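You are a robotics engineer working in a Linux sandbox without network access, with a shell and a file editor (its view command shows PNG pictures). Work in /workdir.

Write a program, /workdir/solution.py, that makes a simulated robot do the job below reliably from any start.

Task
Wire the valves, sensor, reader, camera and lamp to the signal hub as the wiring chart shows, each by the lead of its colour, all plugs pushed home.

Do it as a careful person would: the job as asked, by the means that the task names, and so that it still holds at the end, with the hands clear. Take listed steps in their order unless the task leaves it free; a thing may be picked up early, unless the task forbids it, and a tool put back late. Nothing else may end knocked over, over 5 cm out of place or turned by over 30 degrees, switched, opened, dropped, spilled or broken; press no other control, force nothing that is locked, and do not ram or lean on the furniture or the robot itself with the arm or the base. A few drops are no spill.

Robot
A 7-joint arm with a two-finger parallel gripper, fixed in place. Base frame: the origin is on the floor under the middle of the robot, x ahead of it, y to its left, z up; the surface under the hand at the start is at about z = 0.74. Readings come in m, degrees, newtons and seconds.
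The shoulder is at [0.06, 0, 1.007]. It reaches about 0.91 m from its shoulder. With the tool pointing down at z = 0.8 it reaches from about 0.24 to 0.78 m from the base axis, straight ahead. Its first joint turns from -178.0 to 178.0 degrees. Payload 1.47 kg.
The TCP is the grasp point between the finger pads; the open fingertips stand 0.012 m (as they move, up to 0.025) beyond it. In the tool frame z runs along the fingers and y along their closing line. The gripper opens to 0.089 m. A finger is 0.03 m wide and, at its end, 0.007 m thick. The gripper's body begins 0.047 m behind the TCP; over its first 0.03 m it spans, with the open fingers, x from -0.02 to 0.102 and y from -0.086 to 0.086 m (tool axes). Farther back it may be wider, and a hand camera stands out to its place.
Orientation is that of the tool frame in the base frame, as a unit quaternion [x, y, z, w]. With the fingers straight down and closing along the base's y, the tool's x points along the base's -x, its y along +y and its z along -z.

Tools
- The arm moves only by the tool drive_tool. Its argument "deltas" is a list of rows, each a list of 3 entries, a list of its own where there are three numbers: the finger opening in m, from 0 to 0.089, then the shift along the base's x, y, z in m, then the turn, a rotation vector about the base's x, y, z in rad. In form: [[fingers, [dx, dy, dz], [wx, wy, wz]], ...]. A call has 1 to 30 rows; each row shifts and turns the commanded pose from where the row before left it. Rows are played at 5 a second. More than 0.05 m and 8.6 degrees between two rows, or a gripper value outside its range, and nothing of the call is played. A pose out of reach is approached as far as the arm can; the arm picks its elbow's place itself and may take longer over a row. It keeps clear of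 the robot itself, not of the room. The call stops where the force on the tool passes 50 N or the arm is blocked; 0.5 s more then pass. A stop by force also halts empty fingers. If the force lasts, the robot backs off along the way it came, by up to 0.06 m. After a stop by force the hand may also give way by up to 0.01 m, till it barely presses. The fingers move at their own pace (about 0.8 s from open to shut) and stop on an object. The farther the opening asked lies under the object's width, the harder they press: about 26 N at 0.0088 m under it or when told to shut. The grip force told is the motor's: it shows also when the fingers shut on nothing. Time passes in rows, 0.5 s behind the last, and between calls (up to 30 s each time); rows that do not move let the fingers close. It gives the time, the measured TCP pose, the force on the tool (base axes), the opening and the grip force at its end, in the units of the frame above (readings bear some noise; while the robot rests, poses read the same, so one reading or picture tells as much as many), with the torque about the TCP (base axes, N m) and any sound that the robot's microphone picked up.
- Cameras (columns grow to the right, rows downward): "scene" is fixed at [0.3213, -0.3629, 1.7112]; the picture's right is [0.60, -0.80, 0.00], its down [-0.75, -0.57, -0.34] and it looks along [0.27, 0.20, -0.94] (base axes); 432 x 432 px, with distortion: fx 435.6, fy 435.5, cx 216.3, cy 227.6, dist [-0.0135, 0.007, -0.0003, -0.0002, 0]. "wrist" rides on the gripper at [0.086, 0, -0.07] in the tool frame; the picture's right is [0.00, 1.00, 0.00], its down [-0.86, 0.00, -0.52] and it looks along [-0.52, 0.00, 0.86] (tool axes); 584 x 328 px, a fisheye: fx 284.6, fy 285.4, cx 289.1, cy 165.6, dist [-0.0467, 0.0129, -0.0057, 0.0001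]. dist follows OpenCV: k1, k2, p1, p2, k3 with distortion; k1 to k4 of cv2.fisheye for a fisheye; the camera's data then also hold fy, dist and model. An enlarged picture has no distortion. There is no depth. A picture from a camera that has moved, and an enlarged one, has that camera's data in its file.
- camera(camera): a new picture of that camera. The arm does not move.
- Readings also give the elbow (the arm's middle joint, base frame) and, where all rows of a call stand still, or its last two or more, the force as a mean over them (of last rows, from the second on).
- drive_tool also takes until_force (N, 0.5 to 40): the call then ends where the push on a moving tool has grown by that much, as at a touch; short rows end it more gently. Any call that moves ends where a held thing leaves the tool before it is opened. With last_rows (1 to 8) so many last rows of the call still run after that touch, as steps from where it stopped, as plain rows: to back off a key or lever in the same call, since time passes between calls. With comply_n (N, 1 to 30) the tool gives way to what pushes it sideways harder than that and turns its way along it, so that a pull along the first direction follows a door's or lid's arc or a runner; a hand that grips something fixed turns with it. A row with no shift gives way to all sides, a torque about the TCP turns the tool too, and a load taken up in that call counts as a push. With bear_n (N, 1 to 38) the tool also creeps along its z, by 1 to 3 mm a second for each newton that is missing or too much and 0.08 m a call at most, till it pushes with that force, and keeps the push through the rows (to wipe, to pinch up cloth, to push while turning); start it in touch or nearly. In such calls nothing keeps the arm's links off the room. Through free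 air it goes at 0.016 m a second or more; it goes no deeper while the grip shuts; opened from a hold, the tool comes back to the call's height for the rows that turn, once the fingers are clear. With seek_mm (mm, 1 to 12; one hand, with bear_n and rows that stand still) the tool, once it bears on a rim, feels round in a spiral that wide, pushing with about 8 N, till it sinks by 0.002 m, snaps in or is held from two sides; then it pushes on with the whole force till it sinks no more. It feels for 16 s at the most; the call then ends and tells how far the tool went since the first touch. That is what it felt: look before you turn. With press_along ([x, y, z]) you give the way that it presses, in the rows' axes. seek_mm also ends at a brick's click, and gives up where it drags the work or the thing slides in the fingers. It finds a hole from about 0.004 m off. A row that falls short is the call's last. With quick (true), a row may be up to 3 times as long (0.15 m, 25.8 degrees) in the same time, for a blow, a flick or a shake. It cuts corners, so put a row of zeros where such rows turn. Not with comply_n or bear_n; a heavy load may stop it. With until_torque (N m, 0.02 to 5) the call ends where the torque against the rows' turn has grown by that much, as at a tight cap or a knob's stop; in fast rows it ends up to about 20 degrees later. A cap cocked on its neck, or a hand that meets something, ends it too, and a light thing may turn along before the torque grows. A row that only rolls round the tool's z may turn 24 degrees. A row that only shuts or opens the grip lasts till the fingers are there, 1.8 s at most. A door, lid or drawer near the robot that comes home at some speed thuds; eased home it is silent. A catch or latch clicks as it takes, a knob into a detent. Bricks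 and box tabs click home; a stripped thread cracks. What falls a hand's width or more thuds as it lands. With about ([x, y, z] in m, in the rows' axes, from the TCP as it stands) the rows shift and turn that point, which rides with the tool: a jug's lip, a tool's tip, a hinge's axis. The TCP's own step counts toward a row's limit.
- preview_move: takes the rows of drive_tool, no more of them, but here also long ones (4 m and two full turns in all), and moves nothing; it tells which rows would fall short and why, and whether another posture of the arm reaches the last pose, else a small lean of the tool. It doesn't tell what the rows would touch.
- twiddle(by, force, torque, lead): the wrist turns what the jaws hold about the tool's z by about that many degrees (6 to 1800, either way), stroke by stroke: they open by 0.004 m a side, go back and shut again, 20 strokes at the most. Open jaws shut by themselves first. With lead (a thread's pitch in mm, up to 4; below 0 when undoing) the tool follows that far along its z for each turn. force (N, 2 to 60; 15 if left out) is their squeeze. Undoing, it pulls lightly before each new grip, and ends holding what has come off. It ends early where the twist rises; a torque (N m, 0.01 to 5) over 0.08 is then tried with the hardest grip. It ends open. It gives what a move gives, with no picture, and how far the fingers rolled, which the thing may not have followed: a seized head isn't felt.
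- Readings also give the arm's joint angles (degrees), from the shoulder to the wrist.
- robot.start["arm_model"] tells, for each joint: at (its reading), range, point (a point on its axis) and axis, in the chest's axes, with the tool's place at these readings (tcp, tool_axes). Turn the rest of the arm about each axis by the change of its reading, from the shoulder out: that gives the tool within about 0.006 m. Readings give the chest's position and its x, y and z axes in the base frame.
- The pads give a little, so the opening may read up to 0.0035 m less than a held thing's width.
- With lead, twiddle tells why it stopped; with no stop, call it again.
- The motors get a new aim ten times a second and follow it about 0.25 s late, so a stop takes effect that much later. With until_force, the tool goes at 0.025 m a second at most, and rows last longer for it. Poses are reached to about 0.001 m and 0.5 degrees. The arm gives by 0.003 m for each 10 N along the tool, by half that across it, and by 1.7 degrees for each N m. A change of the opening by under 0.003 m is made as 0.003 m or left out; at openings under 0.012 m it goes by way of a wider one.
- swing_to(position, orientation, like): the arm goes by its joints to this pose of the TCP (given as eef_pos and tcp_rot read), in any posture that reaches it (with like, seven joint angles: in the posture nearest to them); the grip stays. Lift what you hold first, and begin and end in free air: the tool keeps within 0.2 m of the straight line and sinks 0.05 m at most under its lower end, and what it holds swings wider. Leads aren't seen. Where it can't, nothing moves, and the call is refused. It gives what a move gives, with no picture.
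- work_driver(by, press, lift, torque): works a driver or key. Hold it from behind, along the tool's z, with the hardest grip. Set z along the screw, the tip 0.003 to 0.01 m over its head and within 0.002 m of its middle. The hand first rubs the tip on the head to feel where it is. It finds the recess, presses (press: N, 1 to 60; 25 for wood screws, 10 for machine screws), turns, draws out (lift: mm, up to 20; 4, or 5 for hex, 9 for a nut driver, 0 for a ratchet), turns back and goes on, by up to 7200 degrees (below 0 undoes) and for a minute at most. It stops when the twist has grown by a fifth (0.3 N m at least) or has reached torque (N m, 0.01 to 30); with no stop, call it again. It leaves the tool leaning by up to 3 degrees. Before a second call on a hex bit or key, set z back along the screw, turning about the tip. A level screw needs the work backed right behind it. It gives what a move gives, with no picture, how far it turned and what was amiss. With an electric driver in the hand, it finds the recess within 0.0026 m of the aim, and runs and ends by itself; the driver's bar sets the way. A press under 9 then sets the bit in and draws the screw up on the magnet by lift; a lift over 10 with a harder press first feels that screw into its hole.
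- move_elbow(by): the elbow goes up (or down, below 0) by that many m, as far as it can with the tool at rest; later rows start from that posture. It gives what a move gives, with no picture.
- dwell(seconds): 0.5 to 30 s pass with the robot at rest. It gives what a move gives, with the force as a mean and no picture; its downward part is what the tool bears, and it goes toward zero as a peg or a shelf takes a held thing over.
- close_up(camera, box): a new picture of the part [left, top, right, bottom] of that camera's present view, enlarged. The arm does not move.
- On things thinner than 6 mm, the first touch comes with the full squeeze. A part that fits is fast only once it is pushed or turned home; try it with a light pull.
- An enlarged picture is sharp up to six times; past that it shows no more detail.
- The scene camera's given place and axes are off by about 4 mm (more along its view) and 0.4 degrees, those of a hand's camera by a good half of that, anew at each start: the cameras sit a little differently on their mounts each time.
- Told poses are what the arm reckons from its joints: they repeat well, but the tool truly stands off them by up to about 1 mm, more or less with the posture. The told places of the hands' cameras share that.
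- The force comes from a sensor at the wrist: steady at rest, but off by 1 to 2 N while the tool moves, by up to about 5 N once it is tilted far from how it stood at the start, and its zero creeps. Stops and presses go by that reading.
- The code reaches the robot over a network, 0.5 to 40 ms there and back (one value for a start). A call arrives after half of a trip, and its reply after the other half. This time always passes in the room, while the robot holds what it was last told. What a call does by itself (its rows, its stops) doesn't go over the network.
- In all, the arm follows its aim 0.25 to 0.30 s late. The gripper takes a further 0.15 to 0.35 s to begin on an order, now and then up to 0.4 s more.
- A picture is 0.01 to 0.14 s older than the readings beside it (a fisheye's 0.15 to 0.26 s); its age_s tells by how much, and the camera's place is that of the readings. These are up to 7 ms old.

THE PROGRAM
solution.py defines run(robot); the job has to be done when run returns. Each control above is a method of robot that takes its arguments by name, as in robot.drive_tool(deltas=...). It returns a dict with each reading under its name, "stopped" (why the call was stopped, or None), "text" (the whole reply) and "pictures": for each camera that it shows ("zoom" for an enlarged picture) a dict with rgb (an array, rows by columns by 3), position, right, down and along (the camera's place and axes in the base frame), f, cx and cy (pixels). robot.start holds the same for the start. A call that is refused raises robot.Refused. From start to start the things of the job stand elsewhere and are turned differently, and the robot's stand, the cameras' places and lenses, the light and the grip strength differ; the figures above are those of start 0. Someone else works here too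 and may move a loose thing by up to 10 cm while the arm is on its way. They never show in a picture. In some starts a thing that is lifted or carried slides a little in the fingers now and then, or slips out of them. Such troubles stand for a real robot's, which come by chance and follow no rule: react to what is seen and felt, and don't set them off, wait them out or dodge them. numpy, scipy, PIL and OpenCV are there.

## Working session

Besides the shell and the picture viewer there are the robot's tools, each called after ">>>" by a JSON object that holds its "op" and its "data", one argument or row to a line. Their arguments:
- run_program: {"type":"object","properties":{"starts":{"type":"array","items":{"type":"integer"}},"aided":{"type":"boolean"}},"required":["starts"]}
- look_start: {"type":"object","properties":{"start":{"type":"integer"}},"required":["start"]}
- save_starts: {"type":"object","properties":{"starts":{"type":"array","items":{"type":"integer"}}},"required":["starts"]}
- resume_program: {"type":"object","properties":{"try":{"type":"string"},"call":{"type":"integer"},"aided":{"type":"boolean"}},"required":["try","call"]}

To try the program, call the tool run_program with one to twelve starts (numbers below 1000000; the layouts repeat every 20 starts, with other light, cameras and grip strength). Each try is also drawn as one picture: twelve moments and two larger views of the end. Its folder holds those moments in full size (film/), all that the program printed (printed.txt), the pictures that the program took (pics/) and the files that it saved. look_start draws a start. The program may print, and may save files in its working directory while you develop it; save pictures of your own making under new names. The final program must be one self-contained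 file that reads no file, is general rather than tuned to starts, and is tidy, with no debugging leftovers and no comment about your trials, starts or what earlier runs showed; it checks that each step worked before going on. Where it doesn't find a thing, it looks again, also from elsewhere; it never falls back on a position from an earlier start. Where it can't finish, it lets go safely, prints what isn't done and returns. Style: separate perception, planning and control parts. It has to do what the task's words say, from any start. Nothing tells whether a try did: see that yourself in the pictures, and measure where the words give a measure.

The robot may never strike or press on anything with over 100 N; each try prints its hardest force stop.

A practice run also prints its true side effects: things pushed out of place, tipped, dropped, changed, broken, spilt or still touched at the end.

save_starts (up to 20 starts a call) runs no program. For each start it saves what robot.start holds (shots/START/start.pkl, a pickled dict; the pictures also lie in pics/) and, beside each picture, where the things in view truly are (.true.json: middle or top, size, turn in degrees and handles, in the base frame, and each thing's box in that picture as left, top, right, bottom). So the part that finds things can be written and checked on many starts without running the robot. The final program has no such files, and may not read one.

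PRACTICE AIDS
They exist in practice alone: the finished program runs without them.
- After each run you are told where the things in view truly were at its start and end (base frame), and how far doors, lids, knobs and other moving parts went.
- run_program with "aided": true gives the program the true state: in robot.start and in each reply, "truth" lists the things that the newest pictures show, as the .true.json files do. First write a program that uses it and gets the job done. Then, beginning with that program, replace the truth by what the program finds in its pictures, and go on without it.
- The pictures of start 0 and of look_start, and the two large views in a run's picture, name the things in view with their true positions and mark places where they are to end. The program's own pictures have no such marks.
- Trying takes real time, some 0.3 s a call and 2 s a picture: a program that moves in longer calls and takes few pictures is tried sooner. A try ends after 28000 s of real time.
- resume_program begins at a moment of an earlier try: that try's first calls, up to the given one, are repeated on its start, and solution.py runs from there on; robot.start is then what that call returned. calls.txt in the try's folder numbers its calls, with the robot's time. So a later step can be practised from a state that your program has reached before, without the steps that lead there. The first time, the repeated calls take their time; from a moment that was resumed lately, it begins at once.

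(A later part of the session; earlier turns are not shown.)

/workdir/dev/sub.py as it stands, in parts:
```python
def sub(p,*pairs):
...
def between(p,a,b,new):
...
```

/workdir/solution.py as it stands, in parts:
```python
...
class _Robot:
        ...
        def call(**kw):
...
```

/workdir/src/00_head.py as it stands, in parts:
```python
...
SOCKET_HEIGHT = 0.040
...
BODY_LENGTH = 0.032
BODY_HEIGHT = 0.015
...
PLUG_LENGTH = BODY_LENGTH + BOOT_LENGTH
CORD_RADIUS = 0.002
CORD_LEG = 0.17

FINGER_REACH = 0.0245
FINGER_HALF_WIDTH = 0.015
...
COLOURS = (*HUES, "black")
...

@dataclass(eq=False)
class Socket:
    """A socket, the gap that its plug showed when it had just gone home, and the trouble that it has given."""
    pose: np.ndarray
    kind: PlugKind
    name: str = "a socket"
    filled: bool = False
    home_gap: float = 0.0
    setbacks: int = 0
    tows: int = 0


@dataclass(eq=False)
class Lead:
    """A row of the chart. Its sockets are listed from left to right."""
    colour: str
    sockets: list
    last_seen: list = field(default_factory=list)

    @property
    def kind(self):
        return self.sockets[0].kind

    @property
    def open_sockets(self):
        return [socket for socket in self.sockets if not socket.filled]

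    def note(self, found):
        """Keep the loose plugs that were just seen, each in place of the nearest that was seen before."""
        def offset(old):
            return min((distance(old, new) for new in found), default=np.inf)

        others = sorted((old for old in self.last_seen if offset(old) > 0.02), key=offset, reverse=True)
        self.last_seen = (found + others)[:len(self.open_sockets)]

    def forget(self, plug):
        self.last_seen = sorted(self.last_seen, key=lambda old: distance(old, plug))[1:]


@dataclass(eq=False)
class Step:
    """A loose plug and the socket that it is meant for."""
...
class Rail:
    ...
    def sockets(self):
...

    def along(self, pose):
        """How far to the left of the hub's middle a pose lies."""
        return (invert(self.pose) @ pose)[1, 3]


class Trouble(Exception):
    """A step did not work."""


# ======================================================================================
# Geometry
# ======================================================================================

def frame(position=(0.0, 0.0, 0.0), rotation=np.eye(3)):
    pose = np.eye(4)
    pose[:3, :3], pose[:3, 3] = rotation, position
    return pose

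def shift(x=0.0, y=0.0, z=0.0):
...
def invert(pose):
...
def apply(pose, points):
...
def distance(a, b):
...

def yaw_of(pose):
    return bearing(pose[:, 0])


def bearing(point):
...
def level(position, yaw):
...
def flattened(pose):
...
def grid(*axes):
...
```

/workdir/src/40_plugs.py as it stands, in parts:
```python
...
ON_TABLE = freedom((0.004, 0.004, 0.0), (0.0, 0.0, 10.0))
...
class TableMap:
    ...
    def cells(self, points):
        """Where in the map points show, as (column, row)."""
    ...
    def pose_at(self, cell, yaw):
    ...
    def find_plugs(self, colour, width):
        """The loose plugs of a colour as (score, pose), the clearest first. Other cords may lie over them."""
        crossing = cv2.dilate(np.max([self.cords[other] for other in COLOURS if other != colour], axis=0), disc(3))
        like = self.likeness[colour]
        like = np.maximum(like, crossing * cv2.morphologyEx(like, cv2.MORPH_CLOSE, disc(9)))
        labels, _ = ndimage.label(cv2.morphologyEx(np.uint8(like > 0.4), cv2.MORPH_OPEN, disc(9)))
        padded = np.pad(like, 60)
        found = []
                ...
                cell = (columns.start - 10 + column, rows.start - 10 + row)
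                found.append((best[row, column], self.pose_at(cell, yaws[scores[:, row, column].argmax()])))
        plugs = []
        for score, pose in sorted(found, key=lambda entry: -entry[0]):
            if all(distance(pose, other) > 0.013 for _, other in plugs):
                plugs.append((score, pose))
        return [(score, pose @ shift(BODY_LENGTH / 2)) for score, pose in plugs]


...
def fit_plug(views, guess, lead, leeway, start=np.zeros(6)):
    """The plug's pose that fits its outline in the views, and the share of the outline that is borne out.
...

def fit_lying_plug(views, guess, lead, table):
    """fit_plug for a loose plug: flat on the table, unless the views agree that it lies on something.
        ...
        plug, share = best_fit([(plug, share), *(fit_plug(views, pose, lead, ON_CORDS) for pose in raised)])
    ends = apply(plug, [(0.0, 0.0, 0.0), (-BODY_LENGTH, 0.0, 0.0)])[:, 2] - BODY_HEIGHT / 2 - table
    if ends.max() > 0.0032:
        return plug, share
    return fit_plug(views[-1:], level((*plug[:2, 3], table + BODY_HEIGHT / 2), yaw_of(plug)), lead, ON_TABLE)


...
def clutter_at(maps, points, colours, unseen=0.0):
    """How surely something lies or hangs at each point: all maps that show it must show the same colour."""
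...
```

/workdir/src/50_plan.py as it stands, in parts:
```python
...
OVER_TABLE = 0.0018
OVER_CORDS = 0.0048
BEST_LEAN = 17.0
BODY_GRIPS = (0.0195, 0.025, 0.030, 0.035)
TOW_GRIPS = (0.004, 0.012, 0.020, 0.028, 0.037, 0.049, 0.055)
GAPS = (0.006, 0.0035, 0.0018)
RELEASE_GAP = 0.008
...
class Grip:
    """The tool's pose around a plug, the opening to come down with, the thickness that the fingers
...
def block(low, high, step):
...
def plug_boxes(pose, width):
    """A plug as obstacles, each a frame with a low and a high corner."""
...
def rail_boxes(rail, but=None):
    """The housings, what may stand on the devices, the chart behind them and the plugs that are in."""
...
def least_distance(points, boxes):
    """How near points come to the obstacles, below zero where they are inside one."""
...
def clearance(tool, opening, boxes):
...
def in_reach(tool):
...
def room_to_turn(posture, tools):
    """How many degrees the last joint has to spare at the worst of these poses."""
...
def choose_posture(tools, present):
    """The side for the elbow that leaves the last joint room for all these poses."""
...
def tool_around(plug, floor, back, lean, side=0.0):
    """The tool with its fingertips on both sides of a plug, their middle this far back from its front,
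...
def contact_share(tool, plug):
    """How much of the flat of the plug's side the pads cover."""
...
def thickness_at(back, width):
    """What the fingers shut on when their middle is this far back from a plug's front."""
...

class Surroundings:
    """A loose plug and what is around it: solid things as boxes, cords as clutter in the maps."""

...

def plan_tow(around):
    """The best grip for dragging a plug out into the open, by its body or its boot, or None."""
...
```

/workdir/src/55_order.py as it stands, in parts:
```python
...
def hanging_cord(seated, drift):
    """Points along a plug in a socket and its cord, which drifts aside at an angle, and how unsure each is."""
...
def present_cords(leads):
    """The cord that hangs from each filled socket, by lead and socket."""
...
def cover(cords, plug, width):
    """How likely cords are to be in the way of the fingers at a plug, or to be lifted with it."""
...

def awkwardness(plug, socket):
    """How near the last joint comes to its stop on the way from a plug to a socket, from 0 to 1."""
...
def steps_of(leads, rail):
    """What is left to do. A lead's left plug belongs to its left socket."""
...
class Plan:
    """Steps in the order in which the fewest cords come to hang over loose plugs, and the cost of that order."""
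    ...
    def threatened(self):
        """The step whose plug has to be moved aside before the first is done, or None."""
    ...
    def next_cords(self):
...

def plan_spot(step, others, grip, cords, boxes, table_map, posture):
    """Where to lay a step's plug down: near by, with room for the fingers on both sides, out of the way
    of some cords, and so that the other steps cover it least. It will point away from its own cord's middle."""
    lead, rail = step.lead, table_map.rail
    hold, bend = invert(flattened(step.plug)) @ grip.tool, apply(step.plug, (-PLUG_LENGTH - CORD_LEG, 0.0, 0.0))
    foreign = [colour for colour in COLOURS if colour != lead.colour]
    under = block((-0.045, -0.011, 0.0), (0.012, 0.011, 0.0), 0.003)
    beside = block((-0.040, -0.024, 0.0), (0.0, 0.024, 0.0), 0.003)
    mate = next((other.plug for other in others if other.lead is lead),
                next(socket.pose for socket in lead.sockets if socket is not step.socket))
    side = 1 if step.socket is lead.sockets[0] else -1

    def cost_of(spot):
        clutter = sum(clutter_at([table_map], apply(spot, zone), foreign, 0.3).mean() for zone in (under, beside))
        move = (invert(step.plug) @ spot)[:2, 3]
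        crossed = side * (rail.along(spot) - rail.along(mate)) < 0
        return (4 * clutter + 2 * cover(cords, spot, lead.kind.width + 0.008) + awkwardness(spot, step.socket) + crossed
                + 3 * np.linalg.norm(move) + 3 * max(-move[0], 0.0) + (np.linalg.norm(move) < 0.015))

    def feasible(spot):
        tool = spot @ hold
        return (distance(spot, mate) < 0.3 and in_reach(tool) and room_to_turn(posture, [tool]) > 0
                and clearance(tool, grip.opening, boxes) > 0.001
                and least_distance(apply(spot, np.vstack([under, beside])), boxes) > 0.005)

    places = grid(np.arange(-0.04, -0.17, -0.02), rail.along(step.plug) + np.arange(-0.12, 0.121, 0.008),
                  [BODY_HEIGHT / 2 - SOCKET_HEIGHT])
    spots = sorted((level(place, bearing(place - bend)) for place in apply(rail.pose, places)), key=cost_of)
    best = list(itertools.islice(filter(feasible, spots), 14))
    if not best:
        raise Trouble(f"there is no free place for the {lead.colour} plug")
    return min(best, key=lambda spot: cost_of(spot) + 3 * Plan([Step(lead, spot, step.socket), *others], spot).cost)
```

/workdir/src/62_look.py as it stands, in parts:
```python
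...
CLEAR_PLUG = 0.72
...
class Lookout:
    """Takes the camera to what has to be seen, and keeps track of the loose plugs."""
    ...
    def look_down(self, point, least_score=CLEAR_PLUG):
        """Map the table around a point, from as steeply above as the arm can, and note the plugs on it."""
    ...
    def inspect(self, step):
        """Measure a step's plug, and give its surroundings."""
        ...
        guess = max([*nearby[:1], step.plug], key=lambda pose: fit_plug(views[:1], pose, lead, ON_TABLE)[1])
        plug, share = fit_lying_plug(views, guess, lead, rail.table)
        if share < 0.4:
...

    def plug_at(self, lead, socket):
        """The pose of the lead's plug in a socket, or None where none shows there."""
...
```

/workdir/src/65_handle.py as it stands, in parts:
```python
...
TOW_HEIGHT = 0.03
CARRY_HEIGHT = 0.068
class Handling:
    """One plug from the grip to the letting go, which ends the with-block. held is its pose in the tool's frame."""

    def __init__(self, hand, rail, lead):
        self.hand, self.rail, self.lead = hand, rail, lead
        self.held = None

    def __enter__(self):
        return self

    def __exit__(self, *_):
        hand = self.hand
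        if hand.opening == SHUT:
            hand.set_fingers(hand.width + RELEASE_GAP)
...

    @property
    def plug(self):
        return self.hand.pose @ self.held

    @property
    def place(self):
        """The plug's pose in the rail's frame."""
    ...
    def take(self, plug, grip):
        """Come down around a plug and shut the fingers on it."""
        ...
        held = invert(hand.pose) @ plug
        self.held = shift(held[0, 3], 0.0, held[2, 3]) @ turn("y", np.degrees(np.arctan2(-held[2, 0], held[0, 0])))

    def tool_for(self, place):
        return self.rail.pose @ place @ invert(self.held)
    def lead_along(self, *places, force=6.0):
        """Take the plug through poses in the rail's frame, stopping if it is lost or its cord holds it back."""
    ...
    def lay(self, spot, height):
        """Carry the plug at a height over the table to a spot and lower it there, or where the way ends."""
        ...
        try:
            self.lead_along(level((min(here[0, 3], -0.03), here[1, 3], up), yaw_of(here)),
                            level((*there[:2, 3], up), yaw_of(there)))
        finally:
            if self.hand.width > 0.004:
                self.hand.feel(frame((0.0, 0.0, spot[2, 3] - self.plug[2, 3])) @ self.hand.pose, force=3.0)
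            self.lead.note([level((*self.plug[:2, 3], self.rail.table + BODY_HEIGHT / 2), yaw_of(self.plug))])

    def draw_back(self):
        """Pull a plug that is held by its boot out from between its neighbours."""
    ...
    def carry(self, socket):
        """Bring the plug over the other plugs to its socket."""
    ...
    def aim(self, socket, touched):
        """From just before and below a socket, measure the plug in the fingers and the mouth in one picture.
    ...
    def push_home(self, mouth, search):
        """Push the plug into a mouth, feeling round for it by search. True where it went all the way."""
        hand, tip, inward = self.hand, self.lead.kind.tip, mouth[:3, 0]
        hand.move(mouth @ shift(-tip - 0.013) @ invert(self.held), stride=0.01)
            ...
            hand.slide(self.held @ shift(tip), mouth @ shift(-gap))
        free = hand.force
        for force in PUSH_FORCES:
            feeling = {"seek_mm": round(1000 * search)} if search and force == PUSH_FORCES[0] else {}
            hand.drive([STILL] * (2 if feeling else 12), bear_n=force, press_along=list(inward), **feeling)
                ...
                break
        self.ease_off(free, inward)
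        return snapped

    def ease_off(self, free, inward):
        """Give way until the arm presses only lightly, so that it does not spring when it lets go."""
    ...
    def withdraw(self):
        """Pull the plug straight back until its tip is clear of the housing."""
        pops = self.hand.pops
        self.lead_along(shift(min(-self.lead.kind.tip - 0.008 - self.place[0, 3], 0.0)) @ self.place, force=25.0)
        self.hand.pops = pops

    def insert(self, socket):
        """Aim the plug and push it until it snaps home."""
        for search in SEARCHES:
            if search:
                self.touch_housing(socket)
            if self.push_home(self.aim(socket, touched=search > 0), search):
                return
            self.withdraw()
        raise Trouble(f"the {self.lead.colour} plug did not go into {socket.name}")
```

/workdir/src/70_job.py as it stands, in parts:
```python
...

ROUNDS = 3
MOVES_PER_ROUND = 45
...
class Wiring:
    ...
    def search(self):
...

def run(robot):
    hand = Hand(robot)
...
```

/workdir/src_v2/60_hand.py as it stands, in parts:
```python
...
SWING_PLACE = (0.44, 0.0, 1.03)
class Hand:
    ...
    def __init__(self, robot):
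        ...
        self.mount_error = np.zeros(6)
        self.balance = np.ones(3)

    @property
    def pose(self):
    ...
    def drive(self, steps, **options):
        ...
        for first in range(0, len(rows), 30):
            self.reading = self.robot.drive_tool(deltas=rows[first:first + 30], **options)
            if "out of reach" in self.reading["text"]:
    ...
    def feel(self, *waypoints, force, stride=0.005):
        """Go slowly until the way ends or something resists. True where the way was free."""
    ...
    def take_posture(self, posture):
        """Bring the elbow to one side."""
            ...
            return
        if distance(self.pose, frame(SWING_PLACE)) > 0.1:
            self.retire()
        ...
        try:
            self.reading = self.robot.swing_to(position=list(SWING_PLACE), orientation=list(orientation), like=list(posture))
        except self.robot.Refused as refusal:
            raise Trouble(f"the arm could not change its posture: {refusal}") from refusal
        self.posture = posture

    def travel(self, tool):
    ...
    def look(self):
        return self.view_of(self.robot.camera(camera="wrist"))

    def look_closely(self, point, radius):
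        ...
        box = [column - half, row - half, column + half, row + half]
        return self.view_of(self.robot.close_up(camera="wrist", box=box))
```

```bash
cd /workdir; python - <<'E'
import sys; sys.path.insert(0,'dev')
from sub import *
between('00_head.py','@dataclass(eq=False)\nclass Socket','@dataclass(eq=False)\nclass Step','''@dataclass(eq=False)
class Socket:
    """A socket, the gap that its plug showed when it had just gone home, and what it has taken to fill it."""
    pose: np.ndarray
    kind: PlugKind
    name: str = "a socket"
    filled: bool = False
    home_gap: float = 0.0
    setbacks: int = 0
    tows: int = 0
    unplugs: int = 0
    grips: list = field(default_factory=list)

    def gap(self, plug):
        """How far a plug stands out."""
        return -(invert(self.pose) @ plug)[0, 3]


@dataclass(eq=False)
class Lead:
    """A row of the chart, and where its loose plugs were last seen. Its sockets are listed from left to right."""
    colour: str
    sockets: list
    last_seen: list = field(default_factory=list)

    @property
    def kind(self):
        return self.sockets[0].kind

    @property
    def open_sockets(self):
        return [socket for socket in self.sockets if not socket.filled]

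    @property
    def missing(self):
        return max(len(self.open_sockets) - len(self.last_seen), 0)

    def nearest(self, plug):
        return min(self.last_seen, key=lambda old: apart(old, plug), default=None)

    def note(self, found):
        """Keep the loose plugs that were just seen, each in place of the nearest that was seen before."""
        def offset(old):
            return min((apart(old, new) for new in found), default=np.inf)

        others = sorted((old for old in self.last_seen if offset(old) > SAME_PLUG), key=offset, reverse=True)
        self.last_seen = (found + others)[:len(self.open_sockets)]

    def forget(self, plug):
        self.last_seen = [old for old in self.last_seen if old is not self.nearest(plug)]


''')
sub('00_head.py','CORD_LEG = 0.17\n','CORD_LEG = 0.17\nSAME_PLUG = 0.013\n',
'''    """A step did not work."""
''','''    """A step did not work."""


def attempt(step, *arguments):
    """Do a step. Gives its result, or None after telling what went wrong."""
    try:
        return step(*arguments)
    except Trouble as trouble:
        print(f"Setback: {trouble}.")
        return None
''',
'def yaw_of(pose):','''def apart(plug, other):
    """The distance between the middles of two plugs' bodies."""
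    return distance(plug @ shift(-BODY_LENGTH / 2), other @ shift(-BODY_LENGTH / 2))


def yaw_of(pose):''',
'''    def along(self, pose):
        """How far to the left of the hub's middle a pose lies."""
        return (invert(self.pose) @ pose)[1, 3]
''','''    def along(self, pose):
        """How far to the left of the hub's middle a pose lies."""
        return (invert(self.pose) @ pose)[1, 3]

    def lying(self, plug):
        """The pose of a plug that lies flat on the table under this one."""
        return level((*plug[:2, 3], self.table + BODY_HEIGHT / 2), yaw_of(plug))
''')
sub('40_plugs.py','''            if all(distance(pose, other) > 0.013 for _, other in plugs):
                plugs.append((score, pose))
        return [(score, pose @ shift(BODY_LENGTH / 2)) for score, pose in plugs]
''','''            if all(apart(pose, other) > SAME_PLUG for _, other in plugs):
                plugs.append((score, pose))
        return plugs

    def loose_plugs(self, lead, least_score):
        """A lead's plugs that show clearly enough, but for those that are in a socket."""
        seated = [self.pose_at(self.cells(apply(socket.pose, (-BODY_LENGTH / 2, 0.0, 0.0))), 0.0) @ shift(BODY_LENGTH / 2)
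                  for socket in lead.sockets if socket.filled]
        found = self.find_plugs(lead.colour, lead.kind.width) if lead.open_sockets else []
        return [pose for score, pose in found if score > least_score and all(apart(pose, other) > 0.018 for other in seated)]
''',
'''found.append((best[row, column], self.pose_at(cell, yaws[scores[:, row, column].argmax()])))''',
'''pose = self.pose_at(cell, yaws[scores[:, row, column].argmax()])
                found.append((best[row, column], pose @ shift(BODY_LENGTH / 2)))''',
'"""The loose plugs of a colour as','"""The plugs of a colour as',
'def fit_lying_plug(views, guess, lead, table):','def fit_lying_plug(views, guess, lead, rail):',
'- BODY_HEIGHT / 2 - table\n','- BODY_HEIGHT / 2 - rail.table\n',
'level((*plug[:2, 3], table + BODY_HEIGHT / 2), yaw_of(plug))','rail.lying(plug)')
between('50_plan.py','class Surroundings','def plan_tow','''def seated_grip(plug, lead):
    """The grip on a plug that is in a socket."""
    tool = tool_around(plug, plug[2, 3] - BODY_HEIGHT / 2 + OVER_TABLE, 0.021, BEST_LEAN)
    return Grip(tool, lead.kind.width + RELEASE_GAP, lead.kind.width, 0.0)


class Surroundings:
    """A step's plug and what is around it: solid things as boxes, cords as clutter in the maps."""

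    def __init__(self, step, rail, boxes, maps):
        self.step, self.plug, self.lead, self.rail, self.boxes = step, step.plug, step.lead, rail, boxes
        ground = level((*self.plug[:2, 3], rail.table), yaw_of(self.plug))
        points = grid(np.arange(-0.085, 0.025, 0.002), np.arange(-0.032, 0.0321, 0.001), np.arange(0.002, 0.045, 0.002))
        x, y, z = points.T
        parts = np.array_split(apply(ground, points), 4)
        clutter = {colour: np.concatenate([clutter_at(maps, part, [colour]) for part in parts]) for colour in COLOURS}
        clutter[self.lead.colour] *= np.abs(y) > np.where(x > -BODY_LENGTH - 0.004, self.lead.kind.width / 2, 0.005) + 0.003
        above = (x > -0.055) & (x < 0.0) & (np.abs(y) < self.lead.kind.width / 2 + 0.013) & (z > HANGING)
        self.hanging = {colour: min(amount[above].sum() / 40, 1.0) for colour, amount in clutter.items()}
        clutter = np.max(list(clutter.values()), axis=0)
        self.points, self.clutter = points[clutter > 0.1], clutter[clutter > 0.1]

    def cords(self, back, lean, right, left):
        """How much cord lies on the table, and how much hangs above it, where the fingers come down
        between right and left of the plug's axis; each from 0 to 1."""
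        x, y, z = self.points.T
        swept = (np.abs(x + back + z * np.tan(np.radians(lean))) < FINGER_HALF_WIDTH + 0.002) & (y > -right) & (y < left)
        return (min(self.clutter[swept & (z < 0.003)].sum() / 12, 1.0),
                min(self.clutter[swept & (z > HANGING)].sum() / 40, 1.0))

    def grips(self, back, lean):
        """The ways to come down around the plug at one place and lean. What was tried before costs more."""
        thickness = thickness_at(back, self.lead.kind.width)
        for left, right, height in itertools.product(GAPS, GAPS, (OVER_TABLE, OVER_CORDS)):
            tool = tool_around(self.plug, self.rail.table + height, back, lean, (left - right) / 2)
            opening = thickness + left + right
            room = clearance(tool, opening, self.boxes)
            if room > 0.0 and in_reach(tool):
                lying, hanging = self.cords(back, lean, *(thickness / 2 + gap + 0.007 for gap in (right, left)))
                tried = sum(np.exp(-distance(tool, grip.tool) / 0.01) for grip in self.step.socket.grips)
                cost = (0.0005 / min(left, right, room + 0.0005) + 0.0001 / max(left, right) + 1.5 * hanging
                        + (0.8 if height == OVER_TABLE else 0.1) * lying + 0.5 * tried)
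                yield Grip(tool, opening, thickness, cost)


def plan_grip(around):
    """The best grip by which a plug can be taken and pushed into its socket, or None."""
    plug, socket, grips = around.plug, around.step.socket, []
    fixed = rail_boxes(around.rail, but=socket)
    for back, lean in itertools.product(BODY_GRIPS, (5, 10, 15, 20, 25)):
        tool = tool_around(plug, around.rail.table + OVER_TABLE, back, lean)
        seated = socket.pose @ invert(plug) @ tool
        if (not in_reach(seated) or room_to_turn(choose_posture([tool, seated], None), [tool, seated]) < 0
                or clearance(seated, around.lead.kind.width + RELEASE_GAP, fixed) < 0.002):
            continue
        for grip in around.grips(back, lean):
            share = contact_share(grip.tool, plug)
            grip.cost += 1.2 * max(0.5 - share, 0.0) + 0.015 * abs(lean - BEST_LEAN)
            if share > 0.15:
                grips.append(grip)
    return min(grips, key=lambda grip: grip.cost, default=None)


''')
sub('50_plan.py','OVER_CORDS = 0.0048\n','OVER_CORDS = 0.0048\nHANGING = 0.011\n')
sub('55_order.py','def awkwardness(','''def worst_cover(leads, step, hanging):
    """The lead and the filled socket whose cord most likely hangs over a step's plug, or None.
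    hanging tells how much of each colour was seen there."""
    chances = {(lead, socket): cover([cord], step.plug, step.lead.kind.width) + 0.5 * hanging.get(lead.colour, 0.0)
               - distance(socket.pose, step.plug) for (lead, socket), cord in present_cords(leads).items()}
    worst = max(chances, key=chances.get, default=None)
    return worst if worst and chances[worst] > 0.15 else None


def crosses(cords, start, end):
    """Whether the straight way of a plug between two poses meets any of the cords."""
    way = [frame(share * (end[:3, 3] - start[:3, 3])) @ start for share in np.linspace(0.3, 1.0, 6)]
    return any(cover(cords, plug, 0.0) > 0.4 for plug in way)


def awkwardness(''')
between('55_order.py','def plan_spot',None,'''def plan_spot(step, others, grip, cords, boxes, table_map, posture):
    """Where to lay a step's plug down: near by, with room for the fingers on both sides, out of the way
    of some cords, and so that it and the other steps cover each other least. It will point away from
    its own cord's middle."""
    lead, rail = step.lead, table_map.rail
    hold, bend = invert(flattened(step.plug)) @ grip.tool, apply(step.plug, (-PLUG_LENGTH - CORD_LEG, 0.0, 0.0))
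    foreign = [colour for colour in COLOURS if colour != lead.colour]
    under = block((-0.045, -0.011, 0.0), (0.012, 0.011, 0.0), 0.003)
    beside = block((-0.040, -0.024, 0.0), (0.0, 0.024, 0.0), 0.003)
    neighbours = [other for other in others if distance(other.plug, step.plug) < 0.2]
    mate = next((other.plug for other in others if other.lead is lead),
                next(socket.pose for socket in lead.sockets if socket is not step.socket))
    side = 1 if step.socket is lead.sockets[0] else -1

    def cost_of(spot):
        clutter = sum(clutter_at([table_map], apply(spot, zone), foreign, 0.3).mean() for zone in (under, beside))
        covered = cover(cords, spot, lead.kind.width + 0.008)
        covering = sum(cover([hanging_cord(spot, 0.0)], other.plug, other.lead.kind.width) for other in neighbours)
        move = (invert(step.plug) @ spot)[:2, 3]
        crossed = side * (rail.along(spot) - rail.along(mate)) < 0
        return (4 * clutter + 2 * covered + covering + awkwardness(spot, step.socket) + crossed
                + 3 * np.linalg.norm(move) + 3 * max(-move[0], 0.0) + (np.linalg.norm(move) < 0.015))

    def feasible(spot):
        tool = spot @ hold
        return (distance(spot, mate) < 0.3 and in_reach(tool) and room_to_turn(posture, [tool]) > 0
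                and clearance(tool, grip.opening, boxes) > 0.001
                and least_distance(apply(spot, np.vstack([under, beside])), boxes) > 0.005)

    places = grid(np.arange(-0.04, -0.17, -0.02), rail.along(step.plug) + np.arange(-0.12, 0.121, 0.006),
                  [BODY_HEIGHT / 2 - SOCKET_HEIGHT])
    best = []
    for spot in sorted((level(place, bearing(place - bend)) for place in apply(rail.pose, places)), key=cost_of):
        if len(best) < 12 and all(distance(spot, other) > 0.015 for other in best) and feasible(spot):
            best.append(spot)
    if not best:
        raise Trouble(f"there is no free place for the {lead.colour} plug")
    return min(best, key=lambda spot: cost_of(spot) + 3 * Plan([Step(lead, spot, step.socket), *others], spot).cost)


''')
sub('60_hand.py','''        self.balance = np.ones(3)
''','''        self.balance = np.ones(3)
        self.sounds = []
''','''    @property
    def snapped(self):
        return any(line.startswith("heard") and "snap" in line for line in self.reading["text"].splitlines())
''','''    def call(self, control, **arguments):
        """Use one of the robot's controls, and keep what was heard meanwhile."""
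        try:
            reply = getattr(self.robot, control)(**arguments)
        except self.robot.Refused as refusal:
            raise Trouble(f"the robot refused: {refusal}") from refusal
        self.sounds += [line for line in reply["text"].splitlines() if line.startswith("heard")]
        return reply

    def heard(self, sound):
        """Whether there was such a sound since this was last asked."""
        heard = any(sound in line for line in self.sounds)
        self.sounds = [line.replace(sound, "") for line in self.sounds]
        return heard
''','self.robot.drive_tool(deltas','self.call("drive_tool", deltas',
'''        try:
            self.reading = self.robot.swing_to(position=list(SWING_PLACE), orientation=list(orientation), like=list(posture))
        except self.robot.Refused as refusal:
            raise Trouble(f"the arm could not change its posture: {refusal}") from refusal
''','''        self.reading = self.call("swing_to", position=list(SWING_PLACE), orientation=list(orientation), like=list(posture))
''','if distance(self.pose, frame(SWING_PLACE)) > 0.1:','if distance(self.pose, frame(SWING_PLACE)) > 0.06:',
'self.robot.camera(camera="wrist")','self.call("camera", camera="wrist")','self.robot.close_up(camera="wrist", box=box)','self.call("close_up", camera="wrist", box=box)')
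between('62_look.py','        plug, share = fit_lying_plug(views, guess','    def plug_at','''        plug, share = fit_lying_plug(views, guess, lead, rail)
        if share < 0.4:
            raise Trouble(f"the {lead.colour} plug is not where it seemed to be")
        lead.forget(step.plug)
        step.plug, boxes = plug, rail_boxes(rail)
        for other in self.leads:
            found = [pose for pose in maps[0].loose_plugs(other, CLEAR_PLUG) if apart(pose, plug) > SAME_PLUG]
            other.note([plug] + found if other is lead else found)
            for pose in other.last_seen:
                if pose is not plug:
                    pose = fit_plug(views[:1], pose, other, ON_TABLE)[0] if apart(pose, plug) < 0.06 else pose
                    boxes += plug_boxes(pose, other.kind.width)
        return Surroundings(step, rail, boxes, maps)

''')
sub('65_handle.py','''    """One plug from the grip to the letting go, which ends the with-block. held is its pose in the tool's frame."""
''','''    """One plug from the grip to the letting go, which ends the with-block. After trouble on the way
    it is laid back first. held is its pose in the tool's frame."""
''','''        self.held = None

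''','''        self.held = self.refuge = None

''','''    def __exit__(self, *_):
        hand = self.hand
''','''    def __exit__(self, trouble, *_):
        hand = self.hand
        if trouble and self.refuge is not None:
            attempt(self.lay, self.refuge, CARRY_HEIGHT)
''','''held[0, 0])))
''','''held[0, 0])))
        self.refuge = self.rail.lying(plug @ shift(-0.04 * (plug[2, 3] > self.rail.table + 0.03)))
''','''        try:
            self.lead_along(level((min(here[0, 3], -0.03), here[1, 3], up), yaw_of(here)),
                            level((*there[:2, 3], up), yaw_of(there)))
        finally:
            if self.hand.width > 0.004:
                self.hand.feel(frame((0.0, 0.0, spot[2, 3] - self.plug[2, 3])) @ self.hand.pose, force=3.0)
            self.lead.note([level((*self.plug[:2, 3], self.rail.table + BODY_HEIGHT / 2), yaw_of(self.plug))])
''','''        self.refuge = None
        try:
            if self.gripping:
                self.lead_along(level((min(here[0, 3], -0.03), here[1, 3], up), yaw_of(here)),
                                level((*there[:2, 3], up), yaw_of(there)))
        finally:
            if self.gripping:
                self.hand.feel(frame((0.0, 0.0, spot[2, 3] - self.plug[2, 3])) @ self.hand.pose, force=3.0)
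            self.lead.note([self.rail.lying(self.plug)])
''','''    @property
    def place(self):''','''    @property
    def gripping(self):
        return self.hand.width > 0.003

    @property
    def place(self):''','''        """Push the plug into a mouth, feeling round for it by search. True where it went all the way."""
''','''        """Push the plug into a mouth, feeling round for it by search. Gives whether it snapped in,
        and how far it stayed out."""
''','''        free = hand.force
''','''        free = hand.force
        hand.heard("snap")
''','''        self.ease_off(free, inward)
        return snapped
''','''        self.ease_off(free, inward)
        return snapped, gap
''','''        pops = self.hand.pops
''','','''        self.hand.pops = pops
''','''        self.hand.heard("pop")
''','''        """Aim the plug and push it until it snaps home."""
''','''        """Aim the plug and push it home. True where it was heard to snap in."""
''','''            if self.push_home(self.aim(socket, touched=search > 0), search):
                return
''','''            snapped, gap = self.push_home(self.aim(socket, touched=search > 0), search)
            if snapped or (search and gap < 0.0005):
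                return snapped
''')
between('70_job.py','ROUNDS = 3','def run(robot)','''ROUNDS = 4
MOVES_PER_ROUND = 40
SETBACKS_PER_ROUND = 3
TOW_COST = 0.9
UNPLUG_COST = 1.45
HOME_GAP = 0.003
CREEP = 0.0012


class Wiring:
    """Plugs the leads in, one end after the other, and sees that they stay in."""

    def __init__(self, hand, rail, leads):
        self.hand, self.rail, self.leads = hand, rail, leads
        self.lookout = Lookout(hand, rail, leads)

    # ---- moves ----

    def handling(self, lead, *tools):
        self.hand.take_posture(choose_posture(tools, self.hand.posture))
        return Handling(self.hand, self.rail, lead)

    def plug_in(self, step, grip):
        """Take a loose plug and push it into its socket."""
        step.socket.grips.append(grip)
        with self.handling(step.lead, grip.tool, step.socket.pose @ invert(step.plug) @ grip.tool) as handling:
            handling.take(step.plug, grip)
            step.lead.forget(step.plug)
            handling.carry(step.socket)
            snapped = handling.insert(step.socket)
        self.confirm(step.lead, step.socket, snapped)

    def tow(self, around, grip, table_map, cords_to_come=()):
        """Move a loose plug to where it is easier to take."""
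        step, cords = around.step, list(present_cords(self.leads).values())
        others = [other for other in steps_of(self.leads, self.rail) if other.plug is not step.plug]
        step.socket.tows += 1
        step.socket.grips.append(grip)
        spot = plan_spot(step, others, grip, [*cords, *cords_to_come], around.boxes, table_map,
                         choose_posture([grip.tool], self.hand.posture))
        with self.handling(step.lead, grip.tool) as handling:
            handling.take(step.plug, grip)
            step.lead.forget(step.plug)
            if grip.thickness < step.lead.kind.width:
                handling.draw_back()
            handling.lay(spot, CARRY_HEIGHT if crosses(cords, step.plug, spot) else TOW_HEIGHT)

    def unplug(self, lead, socket, table_map):
        """Pull a plug out again and lay it aside, because its cord hangs over another."""
        others, grip = steps_of(self.leads, self.rail), seated_grip(socket.pose, lead)
        cords = [cord for (owner, _), cord in present_cords(self.leads).items() if owner is not lead]
        boxes = rail_boxes(self.rail, but=socket)
        for other in others:
            boxes += plug_boxes(other.plug, other.lead.kind.width)
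        socket.unplugs += 1
        spot = plan_spot(Step(lead, socket.pose, socket), others, grip, cords, boxes, table_map,
                         choose_posture([grip.tool], self.hand.posture))
        with self.handling(lead, grip.tool) as handling:
            handling.take(socket.pose, grip)
            socket.filled = False
            handling.withdraw()
            handling.lay(spot, CARRY_HEIGHT)

    def reseat(self, lead, socket, plug):
        """Pull out a plug that does not sit right and push it in anew."""
        grip = seated_grip(plug, lead)
        with self.handling(lead, grip.tool) as handling:
            handling.take(plug, grip)
            socket.filled = False
            handling.withdraw()
            snapped = handling.insert(socket)
        self.confirm(lead, socket, snapped)

    # ---- checks ----

    def confirm(self, lead, socket, snapped):
        """See that a plug which was just pushed in is home, and note how it sits."""
        socket.filled, socket.home_gap = True, 0.0
        plug = self.lookout.plug_at(lead, socket)
        if plug is None or socket.gap(plug) > (HOME_GAP if snapped else CREEP):
            socket.filled = plug is not None
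            raise Trouble(f"the {lead.colour} plug does not show home in {socket.name}")
        socket.home_gap = socket.gap(plug)

    def check(self, lead, socket):
        """See whether a socket's plug is home, and put it right if it has crept out. True where it was home."""
        plug = self.lookout.plug_at(lead, socket)
        socket.filled = plug is not None
        lead.note([])
        if socket.filled and socket.gap(plug) > socket.home_gap + CREEP:
            self.reseat(lead, socket, plug)
            return False
        return socket.filled

    def audit(self, wanted):
        """Check the wanted sockets from right to left. True where all their plugs were home."""
        pairs = [(lead, socket) for lead in self.leads for socket in lead.sockets if wanted(lead, socket)]
        pairs.sort(key=lambda pair: self.rail.along(pair[1].pose))
        return all([attempt(self.check, lead, socket) for lead, socket in pairs])

    # ---- choices ----

    def serve(self, step, table_map):
        """Plug a step's plug in, or clear the way for that, whichever promises more."""
        socket, options = step.socket, []
        around = attempt(self.lookout.inspect, step)
        blocker = worst_cover(self.leads, step, around.hanging if around else {})
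        if around:
            if grip := plan_grip(around):
                options.append((grip.cost, self.plug_in, (step, grip)))
            if grip := plan_tow(around):
                options.append((grip.cost + TOW_COST + 0.4 * socket.tows, self.tow, (around, grip, table_map)))
        elif not blocker:
            step.lead.forget(step.plug)
        if blocker and (around or socket.setbacks):
            cost = UNPLUG_COST + 0.5 * blocker[1].unplugs - 0.1 * socket.setbacks
            options.append((cost, self.unplug, (*blocker, table_map)))
        if not options:
            raise Trouble(f"the {step.lead.colour} plug cannot be taken as it lies")
        _, move, arguments = min(options, key=lambda option: option[0])
        move(*arguments)

    def make_way(self, step, table_map, cords_to_come):
        """Move a plug from under where cords are going to hang."""
        around = self.lookout.inspect(step)
        grip = plan_tow(around)
        if grip is None or grip.cost > UNPLUG_COST:
            raise Trouble(f"there is no room to move the {step.lead.colour} plug aside")
        self.tow(around, grip, table_map, cords_to_come)

    def steps(self, patience):
        return [step for step in steps_of(self.leads, self.rail) if step.socket.setbacks < patience]

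    def advance(self, patience):
        """Plan, look where the plan begins and plan again until the two agree; then make one move."""
        table_map = looked_at = None
        for _ in range(3):
            plan = Plan(self.steps(patience), self.hand.pose)
            step = plan.threatened() or plan.steps[0]
            if table_map and apart(step.plug, looked_at) < 0.06:
                break
            looked_at, table_map = step.plug, self.lookout.look_down(step.plug[:3, 3])
        step.plug = step.lead.nearest(step.plug)
        try:
            if step is plan.steps[0]:
                self.serve(step, table_map)
            else:
                self.make_way(step, table_map, plan.next_cords())
        except Trouble:
            step.socket.setbacks += 1
            raise

    def work_round(self, patience):
        """Make moves until no plug is left that has had fewer setbacks than patience allows."""
        missing = 0
        for _ in range(MOVES_PER_ROUND):
            if self.hand.heard("pop"):
                self.audit(lambda _, socket: socket.filled)
            if sum(lead.missing for lead in self.leads) > missing:
                attempt(self.lookout.scan_table)
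                self.audit(lambda lead, socket: lead.missing and not socket.filled)
            missing = sum(lead.missing for lead in self.leads)
            if not self.steps(patience):
                return
            attempt(self.advance, patience)

    def run(self):
        for number in range(1, ROUNDS + 1):
            self.work_round(number * SETBACKS_PER_ROUND)
            if self.audit(lambda *_: True):
                return


''')
E
cat src/70_job.py | tail -20; ./build.sh final; python -m pyflakes solution.py 2>&1 | head
```

```text
            attempt(self.advance, patience)

    def run(self):
        for number in range(1, ROUNDS + 1):
            self.work_round(number * SETBACKS_PER_ROUND)
            if self.audit(lambda *_: True):
                return


def run(robot):
    hand = Hand(robot)
    found = next(filter(None, (attempt(survey, hand, offset) for offset in (0.0, 0.03, -0.03, 0.06))), None)
    if found is None:
        print("Not done: the sockets and the chart could not be made out, so nothing is wired.")
    else:
        rail, leads = found
        Wiring(hand, rail, leads).run()
        missing = [f"the {lead.colour} plug into {socket.name}" for lead in leads for socket in lead.open_sockets]
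        print(f"Not done: {', '.join(missing)}." if missing else "All plugs are home.")
    attempt(hand.retire)
1785 solution.py
python3.13: No module named pyflakes
```

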